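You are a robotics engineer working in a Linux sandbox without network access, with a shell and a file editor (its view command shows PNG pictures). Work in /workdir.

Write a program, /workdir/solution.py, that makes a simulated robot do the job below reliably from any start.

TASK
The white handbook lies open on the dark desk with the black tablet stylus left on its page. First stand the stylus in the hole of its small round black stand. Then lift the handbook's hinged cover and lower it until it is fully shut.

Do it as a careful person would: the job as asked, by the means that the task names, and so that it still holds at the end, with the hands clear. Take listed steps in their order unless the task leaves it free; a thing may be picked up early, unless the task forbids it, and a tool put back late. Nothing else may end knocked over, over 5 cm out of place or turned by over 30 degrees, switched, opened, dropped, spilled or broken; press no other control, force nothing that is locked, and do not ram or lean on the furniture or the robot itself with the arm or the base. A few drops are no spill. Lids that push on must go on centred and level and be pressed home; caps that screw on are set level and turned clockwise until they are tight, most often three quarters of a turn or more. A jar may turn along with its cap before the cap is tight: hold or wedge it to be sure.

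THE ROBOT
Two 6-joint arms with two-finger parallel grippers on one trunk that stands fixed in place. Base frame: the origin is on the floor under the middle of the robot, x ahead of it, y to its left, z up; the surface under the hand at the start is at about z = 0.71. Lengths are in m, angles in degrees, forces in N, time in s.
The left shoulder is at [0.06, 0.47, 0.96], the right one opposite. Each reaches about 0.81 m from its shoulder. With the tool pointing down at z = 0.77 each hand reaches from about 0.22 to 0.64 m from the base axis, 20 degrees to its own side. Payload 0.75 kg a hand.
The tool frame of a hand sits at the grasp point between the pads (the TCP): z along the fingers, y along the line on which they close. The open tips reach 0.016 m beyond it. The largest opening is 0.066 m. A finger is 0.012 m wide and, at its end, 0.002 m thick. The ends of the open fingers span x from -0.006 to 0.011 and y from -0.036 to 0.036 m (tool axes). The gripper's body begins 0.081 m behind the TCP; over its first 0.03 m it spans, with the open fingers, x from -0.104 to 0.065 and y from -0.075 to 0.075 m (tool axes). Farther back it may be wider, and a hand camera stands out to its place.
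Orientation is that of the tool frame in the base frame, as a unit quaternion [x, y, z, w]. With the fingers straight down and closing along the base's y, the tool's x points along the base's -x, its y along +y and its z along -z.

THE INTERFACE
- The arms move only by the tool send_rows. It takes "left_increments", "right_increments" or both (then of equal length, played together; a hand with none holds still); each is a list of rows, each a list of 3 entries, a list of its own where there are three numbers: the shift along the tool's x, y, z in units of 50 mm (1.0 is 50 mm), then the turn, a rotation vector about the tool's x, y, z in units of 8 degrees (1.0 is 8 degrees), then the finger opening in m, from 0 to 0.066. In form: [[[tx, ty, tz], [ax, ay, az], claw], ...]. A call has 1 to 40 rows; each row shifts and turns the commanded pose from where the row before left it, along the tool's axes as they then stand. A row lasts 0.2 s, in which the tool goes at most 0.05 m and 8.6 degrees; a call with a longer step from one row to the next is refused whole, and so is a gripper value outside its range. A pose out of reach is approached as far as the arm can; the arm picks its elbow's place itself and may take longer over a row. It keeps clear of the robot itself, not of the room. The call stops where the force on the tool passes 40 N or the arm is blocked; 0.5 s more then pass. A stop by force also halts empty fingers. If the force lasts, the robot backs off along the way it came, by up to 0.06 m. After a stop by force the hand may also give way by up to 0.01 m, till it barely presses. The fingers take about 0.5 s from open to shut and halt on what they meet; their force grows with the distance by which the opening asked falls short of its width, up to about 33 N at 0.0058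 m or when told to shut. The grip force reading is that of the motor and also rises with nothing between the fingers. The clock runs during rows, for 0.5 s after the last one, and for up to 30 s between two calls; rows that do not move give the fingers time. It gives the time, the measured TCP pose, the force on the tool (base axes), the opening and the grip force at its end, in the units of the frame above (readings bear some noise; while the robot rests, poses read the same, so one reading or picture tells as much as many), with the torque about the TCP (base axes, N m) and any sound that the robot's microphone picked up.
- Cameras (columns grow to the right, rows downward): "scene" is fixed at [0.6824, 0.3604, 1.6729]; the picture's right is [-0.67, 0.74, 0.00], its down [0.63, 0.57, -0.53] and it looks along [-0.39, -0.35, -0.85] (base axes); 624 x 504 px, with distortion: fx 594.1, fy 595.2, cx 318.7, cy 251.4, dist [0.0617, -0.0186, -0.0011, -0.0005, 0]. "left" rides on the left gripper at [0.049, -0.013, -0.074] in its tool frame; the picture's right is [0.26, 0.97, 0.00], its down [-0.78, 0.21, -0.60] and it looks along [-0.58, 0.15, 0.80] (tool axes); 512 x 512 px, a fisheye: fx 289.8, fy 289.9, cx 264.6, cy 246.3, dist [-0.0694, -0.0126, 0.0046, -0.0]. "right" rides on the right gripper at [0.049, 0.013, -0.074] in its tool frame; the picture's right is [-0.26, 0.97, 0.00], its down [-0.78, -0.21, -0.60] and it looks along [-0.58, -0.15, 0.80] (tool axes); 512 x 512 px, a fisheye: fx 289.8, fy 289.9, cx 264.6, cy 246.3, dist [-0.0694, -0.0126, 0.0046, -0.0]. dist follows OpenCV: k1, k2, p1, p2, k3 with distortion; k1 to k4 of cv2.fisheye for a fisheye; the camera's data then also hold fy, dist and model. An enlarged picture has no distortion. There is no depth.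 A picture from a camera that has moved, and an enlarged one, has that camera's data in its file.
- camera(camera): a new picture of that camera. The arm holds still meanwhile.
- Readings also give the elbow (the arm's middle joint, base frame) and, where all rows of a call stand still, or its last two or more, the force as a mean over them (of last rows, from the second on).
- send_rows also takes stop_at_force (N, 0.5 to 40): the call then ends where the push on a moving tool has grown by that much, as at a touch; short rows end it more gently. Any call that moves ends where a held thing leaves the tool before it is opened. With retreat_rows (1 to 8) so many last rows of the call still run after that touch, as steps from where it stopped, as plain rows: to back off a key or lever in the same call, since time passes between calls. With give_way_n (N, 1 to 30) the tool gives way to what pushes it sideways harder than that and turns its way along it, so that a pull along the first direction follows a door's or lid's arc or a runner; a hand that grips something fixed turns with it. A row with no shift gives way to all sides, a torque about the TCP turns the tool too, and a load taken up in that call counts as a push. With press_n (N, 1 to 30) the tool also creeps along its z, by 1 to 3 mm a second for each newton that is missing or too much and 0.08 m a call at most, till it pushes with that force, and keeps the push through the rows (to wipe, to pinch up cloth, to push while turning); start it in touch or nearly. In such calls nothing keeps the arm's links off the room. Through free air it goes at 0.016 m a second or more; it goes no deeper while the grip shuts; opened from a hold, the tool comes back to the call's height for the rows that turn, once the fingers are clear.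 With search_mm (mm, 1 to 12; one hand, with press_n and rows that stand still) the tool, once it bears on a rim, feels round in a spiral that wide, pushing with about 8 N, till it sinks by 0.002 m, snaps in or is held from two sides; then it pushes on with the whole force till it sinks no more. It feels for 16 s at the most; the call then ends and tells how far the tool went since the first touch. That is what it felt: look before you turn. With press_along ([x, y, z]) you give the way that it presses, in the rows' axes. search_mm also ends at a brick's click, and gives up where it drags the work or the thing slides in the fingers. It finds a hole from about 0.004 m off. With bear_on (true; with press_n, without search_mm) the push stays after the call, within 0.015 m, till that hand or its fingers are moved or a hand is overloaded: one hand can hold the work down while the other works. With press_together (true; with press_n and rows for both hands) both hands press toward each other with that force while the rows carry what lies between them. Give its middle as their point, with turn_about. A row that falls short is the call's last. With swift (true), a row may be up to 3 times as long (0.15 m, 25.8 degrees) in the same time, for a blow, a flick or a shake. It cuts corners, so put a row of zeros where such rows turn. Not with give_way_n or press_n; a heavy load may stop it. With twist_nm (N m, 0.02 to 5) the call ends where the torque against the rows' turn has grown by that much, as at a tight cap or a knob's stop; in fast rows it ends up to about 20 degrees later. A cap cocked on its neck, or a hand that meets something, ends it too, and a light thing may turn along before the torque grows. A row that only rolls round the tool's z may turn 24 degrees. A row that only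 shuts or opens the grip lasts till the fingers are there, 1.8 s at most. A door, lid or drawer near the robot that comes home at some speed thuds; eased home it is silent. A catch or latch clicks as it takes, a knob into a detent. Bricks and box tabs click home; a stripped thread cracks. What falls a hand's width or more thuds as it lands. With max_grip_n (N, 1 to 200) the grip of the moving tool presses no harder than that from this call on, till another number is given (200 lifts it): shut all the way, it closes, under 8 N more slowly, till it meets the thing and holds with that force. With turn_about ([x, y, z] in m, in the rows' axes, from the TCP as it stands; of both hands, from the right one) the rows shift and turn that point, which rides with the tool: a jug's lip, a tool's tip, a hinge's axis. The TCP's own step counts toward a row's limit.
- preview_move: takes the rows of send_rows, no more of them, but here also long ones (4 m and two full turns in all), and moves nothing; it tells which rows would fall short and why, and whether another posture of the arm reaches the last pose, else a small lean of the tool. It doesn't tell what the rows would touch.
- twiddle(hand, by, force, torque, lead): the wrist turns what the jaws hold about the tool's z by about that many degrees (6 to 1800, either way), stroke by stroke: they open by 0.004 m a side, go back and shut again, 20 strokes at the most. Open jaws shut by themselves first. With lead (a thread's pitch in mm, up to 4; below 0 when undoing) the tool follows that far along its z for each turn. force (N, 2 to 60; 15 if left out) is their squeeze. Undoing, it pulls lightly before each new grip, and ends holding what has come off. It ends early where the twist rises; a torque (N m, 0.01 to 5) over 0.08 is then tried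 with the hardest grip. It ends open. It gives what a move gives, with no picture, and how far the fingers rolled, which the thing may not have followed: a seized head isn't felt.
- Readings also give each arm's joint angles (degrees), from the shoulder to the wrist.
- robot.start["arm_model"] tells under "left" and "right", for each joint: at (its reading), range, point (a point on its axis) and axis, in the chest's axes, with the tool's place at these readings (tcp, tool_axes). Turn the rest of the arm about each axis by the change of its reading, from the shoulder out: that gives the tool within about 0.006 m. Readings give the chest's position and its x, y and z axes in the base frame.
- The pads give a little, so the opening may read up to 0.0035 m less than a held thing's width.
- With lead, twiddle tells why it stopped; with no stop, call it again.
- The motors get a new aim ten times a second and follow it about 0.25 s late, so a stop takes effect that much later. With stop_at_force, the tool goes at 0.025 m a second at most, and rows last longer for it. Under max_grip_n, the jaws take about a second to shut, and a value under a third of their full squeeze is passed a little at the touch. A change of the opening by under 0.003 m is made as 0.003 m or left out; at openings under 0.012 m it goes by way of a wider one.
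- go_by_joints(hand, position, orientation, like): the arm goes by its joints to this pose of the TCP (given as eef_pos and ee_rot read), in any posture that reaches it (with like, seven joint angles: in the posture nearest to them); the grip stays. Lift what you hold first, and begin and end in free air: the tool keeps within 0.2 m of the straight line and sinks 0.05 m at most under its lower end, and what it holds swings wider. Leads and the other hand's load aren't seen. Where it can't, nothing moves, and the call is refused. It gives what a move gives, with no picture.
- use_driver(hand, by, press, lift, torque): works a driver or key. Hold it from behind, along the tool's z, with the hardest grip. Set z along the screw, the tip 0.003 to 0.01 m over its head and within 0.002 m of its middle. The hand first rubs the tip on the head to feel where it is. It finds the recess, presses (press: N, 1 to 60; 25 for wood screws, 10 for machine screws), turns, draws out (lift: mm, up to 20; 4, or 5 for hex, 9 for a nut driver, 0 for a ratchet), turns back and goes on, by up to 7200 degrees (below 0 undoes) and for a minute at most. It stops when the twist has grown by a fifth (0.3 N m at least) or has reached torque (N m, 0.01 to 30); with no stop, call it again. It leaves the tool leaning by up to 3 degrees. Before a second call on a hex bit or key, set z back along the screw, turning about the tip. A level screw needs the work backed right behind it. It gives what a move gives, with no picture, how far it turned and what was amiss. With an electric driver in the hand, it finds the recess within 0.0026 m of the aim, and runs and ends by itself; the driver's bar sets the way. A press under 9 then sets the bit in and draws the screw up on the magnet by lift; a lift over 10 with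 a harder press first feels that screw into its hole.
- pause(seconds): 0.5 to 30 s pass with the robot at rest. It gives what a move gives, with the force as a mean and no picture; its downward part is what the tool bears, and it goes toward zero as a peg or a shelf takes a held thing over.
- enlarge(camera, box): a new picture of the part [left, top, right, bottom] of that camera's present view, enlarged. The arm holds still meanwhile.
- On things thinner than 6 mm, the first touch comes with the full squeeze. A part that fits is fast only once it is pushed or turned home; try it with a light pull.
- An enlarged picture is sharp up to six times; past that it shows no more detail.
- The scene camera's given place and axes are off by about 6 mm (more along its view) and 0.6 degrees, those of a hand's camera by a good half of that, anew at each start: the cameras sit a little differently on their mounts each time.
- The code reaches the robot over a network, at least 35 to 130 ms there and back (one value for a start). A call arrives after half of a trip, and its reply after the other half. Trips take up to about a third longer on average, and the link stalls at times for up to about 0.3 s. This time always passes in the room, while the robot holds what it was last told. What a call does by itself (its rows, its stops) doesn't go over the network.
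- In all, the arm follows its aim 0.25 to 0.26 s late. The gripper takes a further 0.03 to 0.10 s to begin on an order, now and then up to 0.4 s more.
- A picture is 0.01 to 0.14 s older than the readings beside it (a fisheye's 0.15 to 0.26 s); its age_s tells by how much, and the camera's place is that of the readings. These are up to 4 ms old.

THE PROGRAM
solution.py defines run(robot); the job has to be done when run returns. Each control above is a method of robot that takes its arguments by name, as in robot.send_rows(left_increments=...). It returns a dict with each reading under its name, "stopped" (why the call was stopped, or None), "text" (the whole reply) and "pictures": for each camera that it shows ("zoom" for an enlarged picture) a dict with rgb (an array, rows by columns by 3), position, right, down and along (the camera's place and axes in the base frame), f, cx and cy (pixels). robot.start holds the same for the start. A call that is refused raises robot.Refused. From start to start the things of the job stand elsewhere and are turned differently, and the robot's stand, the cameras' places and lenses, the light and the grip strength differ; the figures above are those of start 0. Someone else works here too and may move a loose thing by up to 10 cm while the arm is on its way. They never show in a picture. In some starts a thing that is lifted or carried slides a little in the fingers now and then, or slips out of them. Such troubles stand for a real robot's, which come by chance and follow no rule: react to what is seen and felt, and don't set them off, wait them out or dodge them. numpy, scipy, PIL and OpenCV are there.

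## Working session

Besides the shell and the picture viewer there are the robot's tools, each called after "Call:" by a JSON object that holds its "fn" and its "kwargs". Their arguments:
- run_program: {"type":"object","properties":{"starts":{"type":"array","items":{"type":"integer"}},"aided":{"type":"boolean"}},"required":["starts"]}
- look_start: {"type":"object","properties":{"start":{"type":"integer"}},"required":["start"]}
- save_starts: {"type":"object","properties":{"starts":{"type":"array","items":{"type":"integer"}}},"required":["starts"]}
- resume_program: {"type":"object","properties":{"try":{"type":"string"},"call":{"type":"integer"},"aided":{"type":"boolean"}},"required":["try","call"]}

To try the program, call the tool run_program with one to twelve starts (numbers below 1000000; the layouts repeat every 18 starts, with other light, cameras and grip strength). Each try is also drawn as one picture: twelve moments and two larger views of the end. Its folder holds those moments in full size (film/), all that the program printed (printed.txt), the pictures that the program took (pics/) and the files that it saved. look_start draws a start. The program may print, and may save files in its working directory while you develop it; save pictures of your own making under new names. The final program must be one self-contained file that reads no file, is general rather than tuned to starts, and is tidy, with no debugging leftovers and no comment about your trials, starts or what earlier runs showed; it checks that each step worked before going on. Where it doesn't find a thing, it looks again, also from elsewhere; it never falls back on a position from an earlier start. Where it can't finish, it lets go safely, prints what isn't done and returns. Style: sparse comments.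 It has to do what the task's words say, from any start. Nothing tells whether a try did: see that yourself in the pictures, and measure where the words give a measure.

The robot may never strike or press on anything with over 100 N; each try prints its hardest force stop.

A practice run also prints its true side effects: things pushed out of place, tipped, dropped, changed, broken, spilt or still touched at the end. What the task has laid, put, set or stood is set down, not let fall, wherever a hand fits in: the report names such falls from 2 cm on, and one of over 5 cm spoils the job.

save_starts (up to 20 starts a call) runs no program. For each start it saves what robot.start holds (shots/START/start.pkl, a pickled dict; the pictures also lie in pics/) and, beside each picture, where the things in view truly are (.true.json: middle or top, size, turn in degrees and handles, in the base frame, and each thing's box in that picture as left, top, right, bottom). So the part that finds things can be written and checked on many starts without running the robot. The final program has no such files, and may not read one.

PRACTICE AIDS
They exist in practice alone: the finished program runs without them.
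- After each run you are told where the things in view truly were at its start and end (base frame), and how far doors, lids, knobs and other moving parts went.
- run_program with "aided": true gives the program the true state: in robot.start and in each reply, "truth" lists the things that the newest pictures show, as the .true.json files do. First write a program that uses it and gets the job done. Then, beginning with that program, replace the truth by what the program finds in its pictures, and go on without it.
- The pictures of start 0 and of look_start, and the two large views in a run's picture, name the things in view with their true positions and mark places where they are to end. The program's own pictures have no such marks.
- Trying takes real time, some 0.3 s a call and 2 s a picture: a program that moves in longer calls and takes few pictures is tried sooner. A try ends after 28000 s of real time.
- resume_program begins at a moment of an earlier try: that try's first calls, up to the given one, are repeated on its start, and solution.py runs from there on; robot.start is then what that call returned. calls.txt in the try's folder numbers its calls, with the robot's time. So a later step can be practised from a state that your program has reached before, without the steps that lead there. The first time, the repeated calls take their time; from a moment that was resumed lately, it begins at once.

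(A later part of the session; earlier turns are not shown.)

Call:
{"fn": "run_program", "kwargs": {"starts": [100,101,102,103,104,105,106,107,108], "aided": false}}

```text
start 100: the program ran to its end; ended at 244 s after 191 calls; force stops 0; side effects: none; picture: runs/025_start100/film.png
truly, at the start (base frame, m): stylus middle [0.294, 0.013, 0.73], turned -90.0 degrees; pen stand middle [0.416, -0.138, 0.723], turned -44.0 degrees; handbook cover middle [0.34, 0.269, 0.744], turned to 170.0 degrees (shut 0.0, open 170.0); handbook middle [0.34, 0.05, 0.717], turned -90.0 degrees; low d piano key middle [0.525, -0.095, 0.734], turned to -0.0 degrees (shut 0.0, open 4.0); low c piano key middle [0.526, -0.072, 0.734], turned to -0.0 degrees (shut 0.0, open 4.0); low e piano key middle [0.533, -0.117, 0.734], turned to -0.0 degrees (shut 0.0, open 4.0); low c sharp piano key middle [0.548, -0.081, 0.739], turned to -0.0 degrees (shut 0.0, open 4.0); low f piano key middle [0.535, -0.135, 0.734], turned to -0.0 degrees (shut 0.0, open 4.0); low d sharp piano key middle [0.551, -0.102, 0.739], turned to -0.0 degrees (shut 0.0, open 4.0); low g piano key middle [0.534, -0.158, 0.734], turned to -0.0 degrees (shut 0.0, open 4.0); felt cleaning block middle [0.51, 0.25, 0.726], turned -78.0 degrees; low a piano key middle [0.537, -0.18, 0.734], turned to -0.0 degrees (shut 0.0, open 4.0); low f sharp piano key middle [0.557, -0.144, 0.739], turned to -0.0 degrees (shut 0.0, open 4.0)
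truly, at the end (base frame, m): stylus middle [0.416, -0.144, 0.79], turned -169.0 degrees; pen stand middle [0.415, -0.138, 0.723], turned -44.0 degrees; handbook cover middle [0.34, 0.049, 0.725], turned to -0.0 degrees (shut 0.0, open 170.0); felt cleaning block middle [0.51, 0.25, 0.726], turned -78.0 degrees; high d piano key middle [0.546, -0.243, 0.734], turned to -0.0 degrees (shut 0.0, open 4.0); handbook middle [0.34, 0.05, 0.717], turned -90.0 degrees; high c piano key middle [0.548, -0.22, 0.734], turned to -0.0 degrees (shut 0.0, open 4.0); low b piano key middle [0.545, -0.201, 0.734], turned to -0.0 degrees (shut 0.0, open 4.0); low a piano key middle [0.537, -0.18, 0.734], turned to -0.0 degrees (shut 0.0, open 4.0); test button middle [0.532, 0.385, 0.746], slid to -0.0 (shut 0.0, open 0.002); high e piano key middle [0.554, -0.265, 0.734], turned to -0.0 degrees (shut 0.0, open 4.0); high f piano key middle [0.557, -0.283, 0.734], turned to -0.0 degrees (shut 0.0, open 4.0); high g piano key middle [0.556, -0.307, 0.734], turned to -0.0 degrees (shut 0.0, open 4.0); low g piano key middle [0.534, -0.158, 0.734], turned to -0.0 degrees (shut 0.0, open 4.0); high c sharp piano key middle [0.57, -0.229, 0.739], turned to -0.0 degrees (shut 0.0, open 4.0); high d sharp piano key middle [0.573, -0.25, 0.739], turned to -0.0 degrees (shut 0.0, open 4.0)
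truly, parts that move: handbook cover turns from 0 (shut) to 170 (open) degrees: 170 at the start, -0 to 170 on the way, -0 at the end; low d piano key turns from 0 (shut) to 4 (open) degrees: -0 at the start, -0 to -0 on the way, -0 at the end; low c piano key turns from 0 (shut) to 4 (open) degrees: -0 at the start, -0 to -0 on the way, -0 at the end; low e piano key turns from 0 (shut) to 4 (open) degrees: -0 at the start, -0 to -0 on the way, -0 at the end; low c sharp piano key turns from 0 (shut) to 4 (open) degrees: -0 at the start, -0 to -0 on the way, -0 at the end; low f piano key turns from 0 (shut) to 4 (open) degrees: -0 at the start, -0 to -0 on the way, -0 at the end; low d sharp piano key turns from 0 (shut) to 4 (open) degrees: -0 at the start, -0 to -0 on the way, -0 at the end; low g piano key turns from 0 (shut) to 4 (open) degrees: -0 at the start, -0 to -0 on the way, -0 at the end
NOTE 213.1 heard thud

start 101: the program ran to its end; ended at 231 s after 174 calls; force stops 0; side effects: none; picture: runs/025_start101/film.png
truly, at the start (base frame, m): stylus middle [0.344, -0.037, 0.73], turned -90.0 degrees; pen stand middle [0.489, -0.175, 0.723], turned -69.0 degrees; handbook cover middle [0.39, 0.219, 0.744], turned to 170.0 degrees (shut 0.0, open 170.0); handbook middle [0.39, 0.0, 0.717], turned -90.0 degrees
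truly, at the end (base frame, m): stylus middle [0.486, -0.179, 0.79], turned -168.0 degrees; pen stand middle [0.489, -0.174, 0.723], turned -69.0 degrees; handbook cover middle [0.39, -0.001, 0.725], turned to -0.0 degrees (shut 0.0, open 170.0); felt cleaning block middle [0.56, 0.2, 0.726], turned -78.0 degrees; test button middle [0.582, 0.335, 0.746], slid to -0.0 (shut 0.0, open 0.002); low g piano key middle [0.584, -0.208, 0.734], turned to -0.0 degrees (shut 0.0, open 4.0); low a piano key middle [0.587, -0.23, 0.734], turned to -0.0 degrees (shut 0.0, open 4.0); low f piano key middle [0.585, -0.185, 0.734], turned to -0.0 degrees (shut 0.0, open 4.0); low b piano key middle [0.595, -0.251, 0.734], turned to -0.0 degrees (shut 0.0, open 4.0); low e piano key middle [0.583, -0.167, 0.734], turned to -0.0 degrees (shut 0.0, open 4.0); high c piano key middle [0.598, -0.27, 0.734], turned to -0.0 degrees (shut 0.0, open 4.0); low d piano key middle [0.575, -0.145, 0.734], turned to -0.0 degrees (shut 0.0, open 4.0); high d piano key middle [0.596, -0.293, 0.734], turned to -0.0 degrees (shut 0.0, open 4.0); handbook middle [0.39, 0.0, 0.717], turned -90.0 degrees; low g sharp piano key middle [0.61, -0.215, 0.739], turned to -0.0 degrees (shut 0.0, open 4.0); low f sharp piano key middle [0.607, -0.194, 0.739], turned to -0.0 degrees (shut 0.0, open 4.0)
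truly, parts that move: handbook cover turns from 0 (shut) to 170 (open) degrees: 170 at the start, -0 to 170 on the way, -0 at the end; test button slides from 0 (shut) to 2 (open) mm: -0 at the start, -0 to -0 on the way, -0 at the end; ctrl key slides from 0 (shut) to 2 (open) mm: -0 at the start, -0 to -0 on the way, -0 at the end; low c piano key turns from 0 (shut) to 4 (open) degrees: -0 at the start, -0 to -0 on the way, -0 at the end; fn key slides from 0 (shut) to 2 (open) mm: -0 at the start, -0 to -0 on the way, -0 at the end; shift key slides from 0 (shut) to 2 (open) mm: -0 at the start, -0 to -0 on the way, -0 at the end; caps key slides from 0 (shut) to 2 (open) mm: -0 at the start, -0 to -0 on the way, -0 at the end; low d piano key turns from 0 (shut) to 4 (open) degrees: -0 at the start, -0 to -0 on the way, -0 at the end
NOTE 202.2 heard thud

start 102: the program ran to its end; ended at 243 s after 174 calls; force stops 0; side effects: none; picture: runs/025_start102/film.png
truly, at the start (base frame, m): stylus middle [0.344, -0.038, 0.73], turned -90.0 degrees; pen stand middle [0.458, -0.342, 0.723], turned -170.0 degrees; handbook cover middle [0.39, 0.219, 0.744], turned to 170.0 degrees (shut 0.0, open 170.0); handbook middle [0.39, 0.0, 0.717], turned -90.0 degrees; low d piano key middle [0.575, -0.145, 0.734], turned to -0.0 degrees (shut 0.0, open 4.0); low c piano key middle [0.576, -0.122, 0.734], turned to -0.0 degrees (shut 0.0, open 4.0); low e piano key middle [0.583, -0.167, 0.734], turned to -0.0 degrees (shut 0.0, open 4.0); low f piano key middle [0.585, -0.185, 0.734], turned to -0.0 degrees (shut 0.0, open 4.0); low c sharp piano key middle [0.598, -0.131, 0.739], turned to -0.0 degrees (shut 0.0, open 4.0); low d sharp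 piano key middle [0.601, -0.152, 0.739], turned to -0.0 degrees (shut 0.0, open 4.0); low g piano key middle [0.584, -0.208, 0.734], turned to -0.0 degrees (shut 0.0, open 4.0); low a piano key middle [0.587, -0.23, 0.734], turned to -0.0 degrees (shut 0.0, open 4.0); low f sharp piano key middle [0.607, -0.194, 0.739], turned to -0.0 degrees (shut 0.0, open 4.0); low g sharp piano key middle [0.61, -0.215, 0.739], turned to -0.0 degrees (shut 0.0, open 4.0); low b piano key middle [0.595, -0.252, 0.734], turned to -0.0 degrees (shut 0.0, open 4.0); low a sharp piano key middle [0.613, -0.237, 0.739], turned to -0.0 degrees (shut 0.0, open 4.0)
truly, at the end (base frame, m): stylus middle [0.455, -0.346, 0.79], turned -165.0 degrees; pen stand middle [0.46, -0.341, 0.723], turned -169.0 degrees; handbook cover middle [0.39, -0.001, 0.725], turned to -0.0 degrees (shut 0.0, open 170.0); felt cleaning block middle [0.56, 0.2, 0.726], turned -78.0 degrees; test button middle [0.582, 0.335, 0.746], slid to -0.0 (shut 0.0, open 0.002); low a piano key middle [0.587, -0.23, 0.734], turned to -0.0 degrees (shut 0.0, open 4.0); low g piano key middle [0.584, -0.208, 0.734], turned to -0.0 degrees (shut 0.0, open 4.0); low b piano key middle [0.595, -0.252, 0.734], turned to -0.0 degrees (shut 0.0, open 4.0); high c piano key middle [0.598, -0.27, 0.734], turned to -0.0 degrees (shut 0.0, open 4.0); high d piano key middle [0.596, -0.293, 0.734], turned to -0.0 degrees (shut 0.0, open 4.0); low f piano key middle [0.585, -0.185, 0.734], turned to -0.0 degrees (shut 0.0, open 4.0); handbook middle [0.39, 0.0, 0.717], turned -90.0 degrees; low e piano key middle [0.583, -0.167, 0.734], turned to -0.0 degrees (shut 0.0, open 4.0); low d piano key middle [0.575, -0.145, 0.734],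 turned to -0.0 degrees (shut 0.0, open 4.0); high e piano key middle [0.604, -0.315, 0.734], turned to -0.0 degrees (shut 0.0, open 4.0); low a sharp piano key middle [0.613, -0.237, 0.739], turned to -0.0 degrees (shut 0.0, open 4.0)
truly, parts that move: handbook cover turns from 0 (shut) to 170 (open) degrees: 170 at the start, -0 to 170 on the way, -0 at the end; low d piano key turns from 0 (shut) to 4 (open) degrees: -0 at the start, -0 to -0 on the way, -0 at the end; low c piano key turns from 0 (shut) to 4 (open) degrees: -0 at the start, -0 to -0 on the way, -0 at the end; low e piano key turns from 0 (shut) to 4 (open) degrees: -0 at the start, -0 to -0 on the way, -0 at the end; low f piano key turns from 0 (shut) to 4 (open) degrees: -0 at the start, -0 to -0 on the way, -0 at the end; low c sharp piano key turns from 0 (shut) to 4 (open) degrees: -0 at the start, -0 to -0 on the way, -0 at the end; low d sharp piano key turns from 0 (shut) to 4 (open) degrees: -0 at the start, -0 to -0 on the way, -0 at the end; low g piano key turns from 0 (shut) to 4 (open) degrees: -0 at the start, -0 to -0 on the way, -0 at the end
NOTE 211.6 heard thud

start 103: the program ran to its end; ended at 293 s after 217 calls; force stops 0; side effects: none; picture: runs/025_start103/film.png
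truly, at the start (base frame, m): stylus middle [0.344, 0.013, 0.73], turned -90.0 degrees; pen stand middle [0.293, -0.149, 0.723], turned -121.0 degrees; handbook cover middle [0.39, 0.269, 0.744], turned to 170.0 degrees (shut 0.0, open 170.0); handbook middle [0.39, 0.05, 0.717], turned -90.0 degrees; low d piano key middle [0.575, -0.095, 0.734], turned to -0.0 degrees (shut 0.0, open 4.0); low c piano key middle [0.576, -0.072, 0.734], turned to -0.0 degrees (shut 0.0, open 4.0); low e piano key middle [0.583, -0.117, 0.734], turned to -0.0 degrees (shut 0.0, open 4.0); low f piano key middle [0.585, -0.135, 0.734], turned to -0.0 degrees (shut 0.0, open 4.0); low g piano key middle [0.584, -0.158, 0.734], turned to -0.0 degrees (shut 0.0, open 4.0); low c sharp piano key middle [0.598, -0.081, 0.739], turned to -0.0 degrees (shut 0.0, open 4.0); low d sharp piano key middle [0.601, -0.102, 0.739], turned to -0.0 degrees (shut 0.0, open 4.0); low a piano key middle [0.587, -0.18, 0.734], turned to -0.0 degrees (shut 0.0, open 4.0); low f sharp piano key middle [0.607, -0.144, 0.739], turned to -0.0 degrees (shut 0.0, open 4.0); felt cleaning block middle [0.56, 0.25, 0.726], turned -78.0 degrees; low g sharp piano key middle [0.61, -0.165, 0.739], turned to -0.0 degrees (shut 0.0, open 4.0); low b piano key middle [0.595, -0.201, 0.734], turned to -0.0 degrees (shut 0.0, open 4.0)
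truly, at the end (base frame, m): stylus middle [0.294, -0.141, 0.79], turned 171.0 degrees; pen stand middle [0.29, -0.148, 0.723], turned -119.0 degrees; handbook cover middle [0.389, 0.048, 0.725], turned to -0.0 degrees (shut 0.0, open 170.0); handbook middle [0.389, 0.049, 0.717], turned -90.0 degrees; felt cleaning block middle [0.56, 0.25, 0.726], turned -78.0 degrees; high d piano key middle [0.596, -0.243, 0.734], turned to -0.0 degrees (shut 0.0, open 4.0); low a piano key middle [0.587, -0.18, 0.734], turned to -0.0 degrees (shut 0.0, open 4.0); high c piano key middle [0.598, -0.22, 0.734], turned to -0.0 degrees (shut 0.0, open 4.0); low b piano key middle [0.595, -0.201, 0.734], turned to -0.0 degrees (shut 0.0, open 4.0); test button middle [0.582, 0.385, 0.746], slid to -0.0 (shut 0.0, open 0.002); low g piano key middle [0.584, -0.158, 0.734], turned to -0.0 degrees (shut 0.0, open 4.0); high e piano key middle [0.604, -0.265, 0.734], turned to -0.0 degrees (shut 0.0, open 4.0); high f piano key middle [0.607, -0.283, 0.734], turned to -0.0 degrees (shut 0.0, open 4.0); low f piano key middle [0.585, -0.135, 0.734], turned to -0.0 degrees (shut 0.0, open 4.0); high g piano key middle [0.606, -0.307, 0.734], turned to -0.0 degrees (shut 0.0, open 4.0); high c sharp piano key middle [0.62, -0.229, 0.739], turned to -0.0 degrees (shut 0.0, open 4.0)
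truly, parts that move: handbook cover turns from 0 (shut) to 170 (open) degrees: 170 at the start, -0 to 170 on the way, -0 at the end; low d piano key turns from 0 (shut) to 4 (open) degrees: -0 at the start, -0 to -0 on the way, -0 at the end; low c piano key turns from 0 (shut) to 4 (open) degrees: -0 at the start, -0 to -0 on the way, -0 at the end; low e piano key turns from 0 (shut) to 4 (open) degrees: -0 at the start, -0 to -0 on the way, -0 at the end; low f piano key turns from 0 (shut) to 4 (open) degrees: -0 at the start, -0 to -0 on the way, -0 at the end; low g piano key turns from 0 (shut) to 4 (open) degrees: -0 at the start, -0 to -0 on the way, -0 at the end; low c sharp piano key turns from 0 (shut) to 4 (open) degrees: -0 at the start, -0 to -0 on the way, -0 at the end; low d sharp piano key turns from 0 (shut) to 4 (open) degrees: -0 at the start, -0 to -0 on the way, -0 at the end
NOTE 260.2 heard thud

start 104: the program ran to its end; ended at 244 s after 185 calls; force stops 0; side effects: none; picture: runs/025_start104/film.png
truly, at the start (base frame, m): stylus middle [0.344, -0.038, 0.73], turned -90.0 degrees; pen stand middle [0.387, -0.25, 0.723], turned -37.0 degrees; handbook cover middle [0.39, 0.219, 0.744], turned to 170.0 degrees (shut 0.0, open 170.0); handbook middle [0.39, 0.0, 0.717], turned -90.0 degrees; felt cleaning block middle [0.56, 0.2, 0.726], turned -78.0 degrees; low d piano key middle [0.575, -0.145, 0.734], turned to -0.0 degrees (shut 0.0, open 4.0); low c piano key middle [0.576, -0.122, 0.734], turned to -0.0 degrees (shut 0.0, open 4.0); low e piano key middle [0.583, -0.167, 0.734], turned to -0.0 degrees (shut 0.0, open 4.0); low f piano key middle [0.585, -0.185, 0.734], turned to -0.0 degrees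 (shut 0.0, open 4.0); low g piano key middle [0.584, -0.208, 0.734], turned to -0.0 degrees (shut 0.0, open 4.0); low c sharp piano key middle [0.598, -0.131, 0.739], turned to -0.0 degrees (shut 0.0, open 4.0); low a piano key middle [0.587, -0.23, 0.734], turned to -0.0 degrees (shut 0.0, open 4.0); low d sharp piano key middle [0.601, -0.152, 0.739], turned to -0.0 degrees (shut 0.0, open 4.0); low f sharp piano key middle [0.607, -0.194, 0.739], turned to -0.0 degrees (shut 0.0, open 4.0); low b piano key middle [0.595, -0.252, 0.734], turned to -0.0 degrees (shut 0.0, open 4.0); low g sharp piano key middle [0.61, -0.215, 0.739], turned to -0.0 degrees (shut 0.0, open 4.0)
truly, at the end (base frame, m): stylus middle [0.387, -0.252, 0.79], turned -158.0 degrees; pen stand middle [0.387, -0.249, 0.723], turned -37.0 degrees; handbook cover middle [0.39, -0.001, 0.725], turned to -0.0 degrees (shut 0.0, open 170.0); felt cleaning block middle [0.56, 0.2, 0.726], turned -78.0 degrees; test button middle [0.582, 0.335, 0.746], slid to -0.0 (shut 0.0, open 0.002); handbook middle [0.39, 0.0, 0.717], turned -90.0 degrees; low g piano key middle [0.584, -0.208, 0.734], turned to -0.0 degrees (shut 0.0, open 4.0); low a piano key middle [0.587, -0.23, 0.734], turned to -0.0 degrees (shut 0.0, open 4.0); low f piano key middle [0.585, -0.185, 0.734], turned to -0.0 degrees (shut 0.0, open 4.0); low b piano key middle [0.595, -0.252, 0.734], turned to -0.0 degrees (shut 0.0, open 4.0); low e piano key middle [0.583, -0.167, 0.734], turned to -0.0 degrees (shut 0.0, open 4.0); high c piano key middle [0.598, -0.27, 0.734], turned to -0.0 degrees (shut 0.0, open 4.0); low d piano key middle [0.575, -0.145, 0.734], turned to -0.0 degrees (shut 0.0, open 4.0); high d piano key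 middle [0.596, -0.293, 0.734], turned to -0.0 degrees (shut 0.0, open 4.0); cord tester middle [0.6, 0.335, 0.726], turned -90.0 degrees; low g sharp piano key middle [0.61, -0.215, 0.739], turned to -0.0 degrees (shut 0.0, open 4.0)
truly, parts that move: handbook cover turns from 0 (shut) to 170 (open) degrees: 170 at the start, -0 to 170 on the way, -0 at the end; low d piano key turns from 0 (shut) to 4 (open) degrees: -0 at the start, -0 to -0 on the way, -0 at the end; low c piano key turns from 0 (shut) to 4 (open) degrees: -0 at the start, -0 to -0 on the way, -0 at the end; low e piano key turns from 0 (shut) to 4 (open) degrees: -0 at the start, -0 to -0 on the way, -0 at the end; low f piano key turns from 0 (shut) to 4 (open) degrees: -0 at the start, -0 to -0 on the way, -0 at the end; low g piano key turns from 0 (shut) to 4 (open) degrees: -0 at the start, -0 to -0 on the way, -0 at the end; low c sharp piano key turns from 0 (shut) to 4 (open) degrees: -0 at the start, -0 to -0 on the way, -0 at the end; low a piano key turns from 0 (shut) to 4 (open) degrees: -0 at the start, -0 to -0 on the way, -0 at the end
NOTE 205.4 heard thud

start 105: the program ran to its end; ended at 252 s after 190 calls; force stops 0; side effects: none; picture: runs/025_start105/film.png
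truly, at the start (base frame, m): stylus middle [0.294, -0.087, 0.73], turned -90.0 degrees; pen stand middle [0.389, -0.239, 0.723], turned -158.0 degrees; handbook cover middle [0.34, 0.169, 0.744], turned to 170.0 degrees (shut 0.0, open 170.0); handbook middle [0.34, -0.05, 0.717], turned -90.0 degrees; felt cleaning block middle [0.51, 0.15, 0.726], turned -78.0 degrees; low c piano key middle [0.526, -0.172, 0.734], turned to -0.0 degrees (shut 0.0, open 4.0); low d piano key middle [0.525, -0.195, 0.734], turned to -0.0 degrees (shut 0.0, open 4.0); low c sharp piano key middle [0.548, -0.181, 0.739], turned to -0.0 degrees (shut 0.0, open 4.0); low e piano key middle [0.533, -0.217, 0.734], turned to -0.0 degrees (shut 0.0, open 4.0); low d sharp piano key middle [0.551, -0.202, 0.739], turned to -0.0 degrees (shut 0.0, open 4.0); low f piano key middle [0.535, -0.235, 0.734], turned to -0.0 degrees (shut 0.0, open 4.0); test button middle [0.532, 0.285, 0.746], slid to -0.0 (shut 0.0, open 0.002); low g piano key middle [0.534, -0.258, 0.734], turned to -0.0 degrees (shut 0.0, open 4.0); low f sharp piano key middle [0.557, -0.244, 0.739], turned to -0.0 degrees (shut 0.0, open 4.0); low a piano key middle [0.537, -0.28, 0.734], turned to -0.0 degrees (shut 0.0, open 4.0); low g sharp piano key middle [0.56, -0.265, 0.739], turned to -0.0 degrees (shut 0.0, open 4.0)
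truly, at the end (base frame, m): stylus middle [0.383, -0.239, 0.79], turned 175.0 degrees; pen stand middle [0.389, -0.239, 0.723], turned -157.0 degrees; handbook cover middle [0.34, -0.053, 0.725], turned to -0.0 degrees (shut 0.0, open 170.0); test button middle [0.532, 0.285, 0.746], slid to -0.0 (shut 0.0, open 0.002); low d piano key middle [0.525, -0.195, 0.734], turned to -0.0 degrees (shut 0.0, open 4.0); felt cleaning block middle [0.51, 0.15, 0.726], turned -78.0 degrees; low e piano key middle [0.533, -0.217, 0.734], turned to -0.0 degrees (shut 0.0, open 4.0); cord tester middle [0.55, 0.285, 0.726], turned -90.0 degrees; low c piano key middle [0.526, -0.172, 0.734], turned to -0.0 degrees (shut 0.0, open 4.0); low f piano key middle [0.535, -0.235, 0.734], turned to -0.0 degrees (shut 0.0, open 4.0); low g piano key middle [0.534, -0.258, 0.734], turned to -0.0 degrees (shut 0.0, open 4.0); low a piano key middle [0.537, -0.28, 0.734], turned to -0.0 degrees (shut 0.0, open 4.0); low d sharp piano key middle [0.551, -0.202, 0.739], turned to -0.0 degrees (shut 0.0, open 4.0); low c sharp piano key middle [0.548, -0.181, 0.739], turned to -0.0 degrees (shut 0.0, open 4.0); handbook middle [0.34, -0.052, 0.717], turned -90.0 degrees; low f sharp piano key middle [0.557, -0.244, 0.739], turned to -0.0 degrees (shut 0.0, open 4.0)
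truly, parts that move: handbook cover turns from 0 (shut) to 170 (open) degrees: 170 at the start, -0 to 170 on the way, -0 at the end; low c piano key turns from 0 (shut) to 4 (open) degrees: -0 at the start, -0 to -0 on the way, -0 at the end; low d piano key turns from 0 (shut) to 4 (open) degrees: -0 at the start, -0 to -0 on the way, -0 at the end; low c sharp piano key turns from 0 (shut) to 4 (open) degrees: -0 at the start, -0 to -0 on the way, -0 at the end; low e piano key turns from 0 (shut) to 4 (open) degrees: -0 at the start, -0 to -0 on the way, -0 at the end; low d sharp piano key turns from 0 (shut) to 4 (open) degrees: -0 at the start, -0 to -0 on the way, -0 at the end; low f piano key turns from 0 (shut) to 4 (open) degrees: -0 at the start, -0 to -0 on the way, -0 at the end; test button slides from 0 (shut) to 2 (open) mm: -0 at the start, -0 to -0 on the way, -0 at the end
NOTE 221.0 heard thud

start 106: the program ran to its end; ended at 261 s after 196 calls; force stops 0; side effects: none; picture: runs/025_start106/film.png
truly, at the start (base frame, m): stylus middle [0.344, -0.038, 0.73], turned -90.0 degrees; pen stand middle [0.431, -0.332, 0.723], turned -155.0 degrees; handbook cover middle [0.39, 0.219, 0.744], turned to 170.0 degrees (shut 0.0, open 170.0); handbook middle [0.39, 0.0, 0.717], turned -90.0 degrees; felt cleaning block middle [0.56, 0.2, 0.726], turned -78.0 degrees; low d piano key middle [0.575, -0.145, 0.734], turned to -0.0 degrees (shut 0.0, open 4.0); low c piano key middle [0.576, -0.122, 0.734], turned to -0.0 degrees (shut 0.0, open 4.0); low e piano key middle [0.583, -0.167, 0.734], turned to -0.0 degrees (shut 0.0, open 4.0); low f piano key middle [0.585, -0.185, 0.734], turned to -0.0 degrees (shut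 0.0, open 4.0); low g piano key middle [0.584, -0.208, 0.734], turned to -0.0 degrees (shut 0.0, open 4.0); low c sharp piano key middle [0.598, -0.131, 0.739], turned to -0.0 degrees (shut 0.0, open 4.0); low a piano key middle [0.587, -0.23, 0.734], turned to -0.0 degrees (shut 0.0, open 4.0); low d sharp piano key middle [0.601, -0.152, 0.739], turned to -0.0 degrees (shut 0.0, open 4.0); low f sharp piano key middle [0.607, -0.194, 0.739], turned to -0.0 degrees (shut 0.0, open 4.0); low b piano key middle [0.595, -0.252, 0.734], turned to -0.0 degrees (shut 0.0, open 4.0); low g sharp piano key middle [0.61, -0.215, 0.739], turned to -0.0 degrees (shut 0.0, open 4.0)
truly, at the end (base frame, m): stylus middle [0.429, -0.337, 0.79], turned -172.0 degrees; pen stand middle [0.431, -0.332, 0.723], turned -155.0 degrees; handbook cover middle [0.39, -0.001, 0.725], turned to -0.0 degrees (shut 0.0, open 170.0); felt cleaning block middle [0.56, 0.2, 0.726], turned -78.0 degrees; test button middle [0.582, 0.335, 0.746], slid to -0.0 (shut 0.0, open 0.002); low g piano key middle [0.584, -0.208, 0.734], turned to -0.0 degrees (shut 0.0, open 4.0); low a piano key middle [0.587, -0.23, 0.734], turned to -0.0 degrees (shut 0.0, open 4.0); low f piano key middle [0.585, -0.185, 0.734], turned to -0.0 degrees (shut 0.0, open 4.0); low b piano key middle [0.595, -0.252, 0.734], turned to -0.0 degrees (shut 0.0, open 4.0); low e piano key middle [0.583, -0.167, 0.734], turned to -0.0 degrees (shut 0.0, open 4.0); low d piano key middle [0.575, -0.145, 0.734], turned to -0.0 degrees (shut 0.0, open 4.0); high c piano key middle [0.598, -0.27, 0.734], turned to -0.0 degrees (shut 0.0, open 4.0); high d piano key middle [0.596, -0.293, 0.734], turned to -0.0 degrees (shut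 0.0, open 4.0); low g sharp piano key middle [0.61, -0.215, 0.739], turned to -0.0 degrees (shut 0.0, open 4.0); handbook middle [0.39, 0.0, 0.717], turned -90.0 degrees; low f sharp piano key middle [0.607, -0.194, 0.739], turned to -0.0 degrees (shut 0.0, open 4.0)
truly, parts that move: handbook cover turns from 0 (shut) to 170 (open) degrees: 170 at the start, -0 to 170 on the way, -0 at the end; low d piano key turns from 0 (shut) to 4 (open) degrees: -0 at the start, -0 to -0 on the way, -0 at the end; low c piano key turns from 0 (shut) to 4 (open) degrees: -0 at the start, -0 to -0 on the way, -0 at the end; low e piano key turns from 0 (shut) to 4 (open) degrees: -0 at the start, -0 to -0 on the way, -0 at the end; low f piano key turns from 0 (shut) to 4 (open) degrees: -0 at the start, -0 to -0 on the way, -0 at the end; low g piano key turns from 0 (shut) to 4 (open) degrees: -0 at the start, -0 to -0 on the way, -0 at the end; low c sharp piano key turns from 0 (shut) to 4 (open) degrees: -0 at the start, -0 to -0 on the way, -0 at the end; low a piano key turns from 0 (shut) to 4 (open) degrees: -0 at the start, -0 to -0 on the way, -0 at the end
NOTE 221.9 heard thud

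start 107: the program ran to its end; ended at 256 s after 189 calls; force stops 0; side effects: none; picture: runs/025_start107/film.png
truly, at the start (base frame, m): stylus middle [0.344, 0.013, 0.73], turned -90.0 degrees; pen stand middle [0.381, -0.272, 0.723], turned 160.0 degrees; handbook cover middle [0.39, 0.269, 0.744], turned to 170.0 degrees (shut 0.0, open 170.0); handbook middle [0.39, 0.05, 0.717], turned -90.0 degrees; felt cleaning block middle [0.56, 0.25, 0.726], turned -78.0 degrees; low d piano key middle [0.575, -0.095, 0.734], turned to -0.0 degrees (shut 0.0, open 4.0); low c piano key middle [0.576, -0.072, 0.734], turned to -0.0 degrees (shut 0.0, open 4.0); low e piano key middle [0.583, -0.117, 0.734], turned to -0.0 degrees (shut 0.0, open 4.0); low f piano key middle [0.585, -0.135, 0.734], turned to -0.0 degrees (shut 0.0, open 4.0); low c sharp piano key middle [0.598, -0.081, 0.739], turned to -0.0 degrees (shut 0.0, open 4.0); low g piano key middle [0.584, -0.158, 0.734], turned to -0.0 degrees (shut 0.0, open 4.0); low d sharp piano key middle [0.601, -0.102, 0.739], turned to -0.0 degrees (shut 0.0, open 4.0); low a piano key middle [0.587, -0.18, 0.734], turned to -0.0 degrees (shut 0.0, open 4.0); low f sharp piano key middle [0.607, -0.144, 0.739], turned to -0.0 degrees (shut 0.0, open 4.0); low g sharp piano key middle [0.61, -0.165, 0.739], turned to -0.0 degrees (shut 0.0, open 4.0); test button middle [0.582, 0.385, 0.746], slid to -0.0 (shut 0.0, open 0.002)
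truly, at the end (base frame, m): stylus middle [0.383, -0.277, 0.79], turned 179.0 degrees; pen stand middle [0.382, -0.271, 0.723], turned 160.0 degrees; handbook cover middle [0.39, 0.049, 0.725], turned to -0.0 degrees (shut 0.0, open 170.0); handbook middle [0.39, 0.05, 0.717], turned -90.0 degrees; felt cleaning block middle [0.56, 0.25, 0.726], turned -78.0 degrees; high d piano key middle [0.596, -0.243, 0.734], turned to -0.0 degrees (shut 0.0, open 4.0); low a piano key middle [0.587, -0.18, 0.734], turned to -0.0 degrees (shut 0.0, open 4.0); test button middle [0.582, 0.385, 0.746], slid to -0.0 (shut 0.0, open 0.002); high c piano key middle [0.598, -0.22, 0.734], turned to -0.0 degrees (shut 0.0, open 4.0); low b piano key middle [0.595, -0.201, 0.734], turned to -0.0 degrees (shut 0.0, open 4.0); low g piano key middle [0.584, -0.158, 0.734], turned to -0.0 degrees (shut 0.0, open 4.0); high e piano key middle [0.604, -0.265, 0.734], turned to -0.0 degrees (shut 0.0, open 4.0); high f piano key middle [0.607, -0.283, 0.734], turned to -0.0 degrees (shut 0.0, open 4.0); high g piano key middle [0.606, -0.307, 0.734], turned to -0.0 degrees (shut 0.0, open 4.0); low f piano key middle [0.585, -0.135, 0.734], turned to -0.0 degrees (shut 0.0, open 4.0); high c sharp piano key middle [0.62, -0.229, 0.739], turned to -0.0 degrees (shut 0.0, open 4.0)
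truly, parts that move: handbook cover turns from 0 (shut) to 170 (open) degrees: 170 at the start, -0 to 170 on the way, -0 at the end; low d piano key turns from 0 (shut) to 4 (open) degrees: -0 at the start, -0 to -0 on the way, -0 at the end; low c piano key turns from 0 (shut) to 4 (open) degrees: -0 at the start, -0 to -0 on the way, -0 at the end; low e piano key turns from 0 (shut) to 4 (open) degrees: -0 at the start, -0 to -0 on the way, -0 at the end; low f piano key turns from 0 (shut) to 4 (open) degrees: -0 at the start, -0 to -0 on the way, -0 at the end; low c sharp piano key turns from 0 (shut) to 4 (open) degrees: -0 at the start, -0 to -0 on the way, -0 at the end; low g piano key turns from 0 (shut) to 4 (open) degrees: -0 at the start, -0 to -0 on the way, -0 at the end; low d sharp piano key turns from 0 (shut) to 4 (open) degrees: -0 at the start, -0 to -0 on the way, -0 at the end
NOTE 227.0 heard thud

start 108: the program ran to its end; ended at 265 s after 203 calls; force stops 0; side effects: none; picture: runs/025_start108/film.png
truly, at the start (base frame, m): stylus middle [0.344, -0.037, 0.73], turned -90.0 degrees; pen stand middle [0.491, -0.262, 0.723], turned -70.0 degrees; handbook cover middle [0.39, 0.219, 0.744], turned to 170.0 degrees (shut 0.0, open 170.0); handbook middle [0.39, 0.0, 0.717], turned -90.0 degrees; felt cleaning block middle [0.56, 0.2, 0.726], turned -78.0 degrees; test button middle [0.582, 0.335, 0.746], slid to -0.0 (shut 0.0, open 0.002)
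truly, at the end (base frame, m): stylus middle [0.49, -0.267, 0.79], turned -153.0 degrees; pen stand middle [0.492, -0.261, 0.723], turned -71.0 degrees; handbook cover middle [0.39, -0.001, 0.725], turned to -0.0 degrees (shut 0.0, open 170.0); felt cleaning block middle [0.56, 0.2, 0.726], turned -78.0 degrees; test button middle [0.582, 0.335, 0.746], slid to -0.0 (shut 0.0, open 0.002); handbook middle [0.39, 0.0, 0.717], turned -90.0 degrees; low a piano key middle [0.587, -0.23, 0.734], turned to -0.0 degrees (shut 0.0, open 4.0); low g piano key middle [0.584, -0.208, 0.734], turned to -0.0 degrees (shut 0.0, open 4.0); low b piano key middle [0.595, -0.251, 0.734], turned to -0.0 degrees (shut 0.0, open 4.0); low f piano key middle [0.585, -0.185, 0.734], turned to -0.0 degrees (shut 0.0, open 4.0); high c piano key middle [0.598, -0.27, 0.734], turned to -0.0 degrees (shut 0.0, open 4.0); high d piano key middle [0.596, -0.293, 0.734], turned to -0.0 degrees (shut 0.0, open 4.0); low e piano key middle [0.583, -0.167, 0.734], turned to -0.0 degrees (shut 0.0, open 4.0); low d piano key middle [0.575, -0.145, 0.734], turned to -0.0 degrees (shut 0.0, open 4.0); low g sharp piano key middle [0.61, -0.215, 0.739], turned to -0.0 degrees (shut 0.0, open 4.0); low a sharp piano key middle [0.614, -0.236, 0.739], turned to -0.0 degrees (shut 0.0, open 4.0)
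truly, parts that move: handbook cover turns from 0 (shut) to 170 (open) degrees: 170 at the start, -0 to 170 on the way, -0 at the end; test button slides from 0 (shut) to 2 (open) mm: -0 at the start, -0 to -0 on the way, -0 at the end; ctrl key slides from 0 (shut) to 2 (open) mm: -0 at the start, -0 to -0 on the way, -0 at the end; low c piano key turns from 0 (shut) to 4 (open) degrees: -0 at the start, -0 to -0 on the way, -0 at the end; fn key slides from 0 (shut) to 2 (open) mm: -0 at the start, -0 to -0 on the way, -0 at the end; shift key slides from 0 (shut) to 2 (open) mm: -0 at the start, -0 to -0 on the way, -0 at the end; caps key slides from 0 (shut) to 2 (open) mm: -0 at the start, -0 to -0 on the way, -0 at the end; low d piano key turns from 0 (shut) to 4 (open) degrees: -0 at the start, -0 to -0 on the way, -0 at the end
NOTE 231.6 heard thud
```

```bash
cd /workdir/runs && for d in 025_start100 025_start103 025_start105; do echo $d; grep -a -E "^lower|NOTE" $d/log.txt | tail -11; done; ls | tr '\n' ' '; echo; for d in 019* 020* 021*; do if grep -aq "^lower.*handbook cover" $d/log.txt 2>/dev/null; then echo $d; grep -a -E "^lower|NOTE" $d/log.txt | tail -9 | cut -c1-120; fi; done | head -70
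```

```text
025_start100
lower 17 [-0.7 -1.8  0.1] t=201.7 
lower 10 [ 0.6 -0.3  1. ] t=203.1 
lower 6 [-0.1  0.5  0.2] t=204.9 
lower 3.5 [-1.4 -0.5  0.2] t=206.3 
lower 2 [ 0.4 -0.8 -0.6] t=207.7 
lower 1 [-0.2 -0.3  0.2] t=209.1 
lower 0.4 [ 0.3 -0.   0.3] t=210.3 
NOTE 213.1 heard thud
lower 0.2 [0.8 0.1 1.6] t=217.1 
lower 0.2 [-0.8 -0.1  0.4] t=219.7 
lower 0.4 [ 0.9 -0.3 -1.1] t=221.2 
025_start103
lower 17 [ 0.7 -1.8  0.2] t=247.4 
lower 10 [-1.   0.1  0. ] t=248.8 
lower 6 [-0.5  0.2  0.9] t=251.6 
lower 3.5 [-0.7  0.7  1.2] t=254.0 
lower 2 [-0.8  0.9  0.4] t=256.2 
lower 1 [ 0.5 -0.1  1.1] t=257.6 
lower 0.4 [ 0.7 -0.6  1.7] t=258.8 
NOTE 260.2 heard thud
lower 0.2 [ 0.7 -0.6 -0.1] t=266.1 
lower 0.2 [ 0.5  0.1 -0.7] t=268.7 
lower 0.4 [-1.  -0.3  0.3] t=270.3 
025_start105
lower 17 [-1.   0.2  0.4] t=208.4 
lower 10 [ 1.9 -0.4  0.1] t=209.8 
lower 6 [1.  1.2 1.1] t=212.5 
lower 3.5 [ 0.1 -0.4 -0.1] t=214.8 
lower 2 [ 0.5 -0.7  0.3] t=217.2 
lower 1 [-0.2 -1.2 -0.2] t=218.5 
lower 0.4 [-0.3  0.4  0.8] t=219.9 
NOTE 221.0 heard thud
lower 0.2 [-0.1  1.5  0.2] t=222.0 
lower 0.2 [1.  0.8 1.3] t=226.6 
lower 0.4 [-0.1  0.  -0.6] t=229.3 
002_start3 003_start2 004_start2 005_start2 006_start12 007_start0 007_start12 007_start5 008_start2 009_start2 010_start2 011_start2 012_start2 013_start2 014_start2 015_start15 015_start16 015_start7 015_start8 016_start15 016_start16 016_start7 017_start1 017_start10 017_start13 017_start17 017_start4 017_start9 018_start1 019_start1 020_start1 020_start11 020_start14 020_start22 020_start31 020_start6 021_start18 021_start21 021_start23 021_start25 021_start28 021_start30 022_start40 022_start45 022_start46 022_start49 022_start53 022_start54 022_start56 022_start57 022_start59 022_start62 022_start66 022_start73 023_start18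 023_start21 023_start23 023_start25 023_start28 023_start30 024_start19 024_start20 024_start25 024_start27 025_start100 025_start101 025_start102 025_start103 025_start104 025_start105 025_start106 025_start107 025_start108 
020_start1
lower 6 [0.3 0.4 1.2] t=221.8 handbook cover [[0.439, 0.049, 0.742], 8.9]
lower 3.5 [-0.5 -1.2 -1.2] t=224.4 handbook cover [[0.439, 0.049, 0.739], 7.1]
lower 2 [-0.9  0.3  0.1] t=225.8 handbook cover [[0.439, 0.048, 0.733], 4.2]
lower 1 [-0.5 -0.7 -0.3] t=237.4 handbook cover [[0.439, 0.049, 0.73], 2.5]
lower 0.4 [-0.3 -1.7  0. ] t=238.8 handbook cover [[0.439, 0.049, 0.727], 1.1]
NOTE 240.2 heard thud
lower 0.2 [0.7 1.1 1.3] t=243.8 handbook cover [[0.439, 0.049, 0.725], -0.0]
lower 0.2 [-0.2  0.2 -1.4] t=246.5 handbook cover [[0.439, 0.049, 0.725], -0.0]
lower 0.4 [-0.5 -0.9  0.7] t=248.1 handbook cover [[0.439, 0.049, 0.725], -0.0]
020_start11
lower 6 [0.3 0.3 0.2] t=211.6 handbook cover [[0.39, 0.001, 0.744], 10.0]
lower 3.5 [ 0.5 -0.6 -0.3] t=213.1 handbook cover [[0.39, 0.0, 0.74], 7.7]
lower 2 [-0.4 -0.2  0.3] t=214.5 handbook cover [[0.39, -0.001, 0.735], 5.3]
lower 1 [ 0.4  0.2 -0.1] t=215.9 handbook cover [[0.39, -0.001, 0.732], 3.6]
lower 0.4 [-0.5 -0.4 -0. ] t=217.2 handbook cover [[0.39, -0.001, 0.729], 2.2]
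NOTE 218.6 heard thud
lower 0.2 [0.3 0.  1.6] t=218.6 handbook cover [[0.39, -0.001, 0.725], -0.0]
lower 0.2 [1.8 0.3 0.5] t=223.8 handbook cover [[0.39, -0.001, 0.725], -0.0]
lower 0.4 [-0.6  0.7 -0.1] t=226.7 handbook cover [[0.39, -0.001, 0.725], -0.0]
020_start14
lower 6 [0.1 0.4 1.6] t=210.2 handbook cover [[0.39, 0.0, 0.743], 9.1]
lower 3.5 [-0.  -0.9 -0.3] t=211.6 handbook cover [[0.39, 0.0, 0.739], 7.1]
lower 2 [0.7 0.4 1.7] t=223.2 handbook cover [[0.39, -0.001, 0.733], 4.2]
lower 1 [-0.9  0.1 -0.6] t=226.0 handbook cover [[0.39, -0.001, 0.731], 3.0]
lower 0.4 [-0.7 -0.1 -1. ] t=227.3 handbook cover [[0.39, -0.001, 0.728], 1.4]
NOTE 228.7 heard thud
lower 0.2 [0.3 0.2 1. ] t=228.7 handbook cover [[0.39, -0.001, 0.725], -0.0]
lower 0.2 [ 0.3 -0.1 -0.1] t=230.2 handbook cover [[0.39, -0.001, 0.725], -0.0]
lower 0.4 [ 0.7  0.  -0.8] t=231.9 handbook cover [[0.39, -0.001, 0.725], -0.0]
020_start22
lower 6 [-0.  -0.6 -0.1] t=199.5 handbook cover [[0.39, 0.051, 0.746], 10.6]
lower 3.5 [-0.   0.9  0.7] t=204.4 handbook cover [[0.39, 0.05, 0.74], 7.4]
lower 2 [ 0.6 -1.5 -0. ] t=205.8 handbook cover [[0.39, 0.05, 0.736], 5.8]
lower 1 [-1.3 -0.7  0.8] t=207.2 handbook cover [[0.39, 0.049, 0.731], 3.2]
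lower 0.4 [ 0.1 -0.4  1.4] t=208.3 handbook cover [[0.39, 0.049, 0.728], 1.7]
NOTE 210.9 heard thud
lower 0.2 [ 0.1 -1.  -0.4] t=216.2 handbook cover [[0.39, 0.049, 0.725], -0.0]
lower 0.2 [ 0.5  0.5 -1. ] t=223.8 handbook cover [[0.39, 0.049, 0.725], -0.0]
lower 0.4 [1.4 0.7 1. ] t=230.1 handbook cover [[0.39, 0.049, 0.725], -0.0]
020_start31
lower 10 [-0.8  0.3  0.9] t=206.2 handbook cover [[0.39, 0.052, 0.751], 13.4]
lower 6 [1.1 0.4 1. ] t=208.0 handbook cover [[0.39, 0.051, 0.744], 9.8]
lower 3.5 [0.1 0.6 1.4] t=209.3 handbook cover [[0.39, 0.05, 0.739], 7.0]
lower 2 [0.4 0.3 1.4] t=211.7 handbook cover [[0.39, 0.049, 0.734], 4.7]
lower 1 [-0.2 -0.1  1.9] t=219.7 handbook cover [[0.39, 0.049, 0.731], 2.8]
lower 0.4 [-0.3 -0.6  0.2] t=221.9 handbook cover [[0.39, 0.049, 0.729], 1.8]
lower 0.2 [0.1 0.1 0. ] t=224.4 handbook cover [[0.39, 0.049, 0.725], -0.0]
lower 0.2 [-1.2  0.3 -1.5] t=226.8 handbook cover [[0.39, 0.049, 0.725], -0.0]
lower 0.4 [ 1.4  0.5 -0.2] t=229.3 handbook cover [[0.39, 0.049, 0.725], -0.0]
020_start6
lower 10 [ 0.5  0.1 -0.3] t=208.4 handbook cover [[0.39, 0.002, 0.75], 13.0]
lower 6 [0.3 0.2 1.5] t=214.9 handbook cover [[0.39, 0.0, 0.743], 9.0]
lower 3.5 [ 0.6 -0.  -0.9] t=219.5 handbook cover [[0.39, 0.0, 0.738], 6.9]
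lower 2 [-0.9 -0.4  0.3] t=220.9 handbook cover [[0.39, -0.001, 0.734], 4.5]
lower 1 [0.2 0.  0.4] t=222.4 handbook cover [[0.39, -0.001, 0.73], 2.5]
lower 0.4 [0.4 0.7 0.1] t=223.8 handbook cover [[0.39, -0.001, 0.725], -0.0]
lower 0.2 [-0.1 -0.7  0.7] t=225.0 handbook cover [[0.39, -0.001, 0.725], -0.0]
lower 0.2 [1.5 0.9 0.7] t=231.3 handbook cover [[0.39, -0.001, 0.725], -0.0]
lower 0.4 [-0.   0.1 -0.6] t=234.3 handbook cover [[0.39, -0.001, 0.725], -0.0]
```

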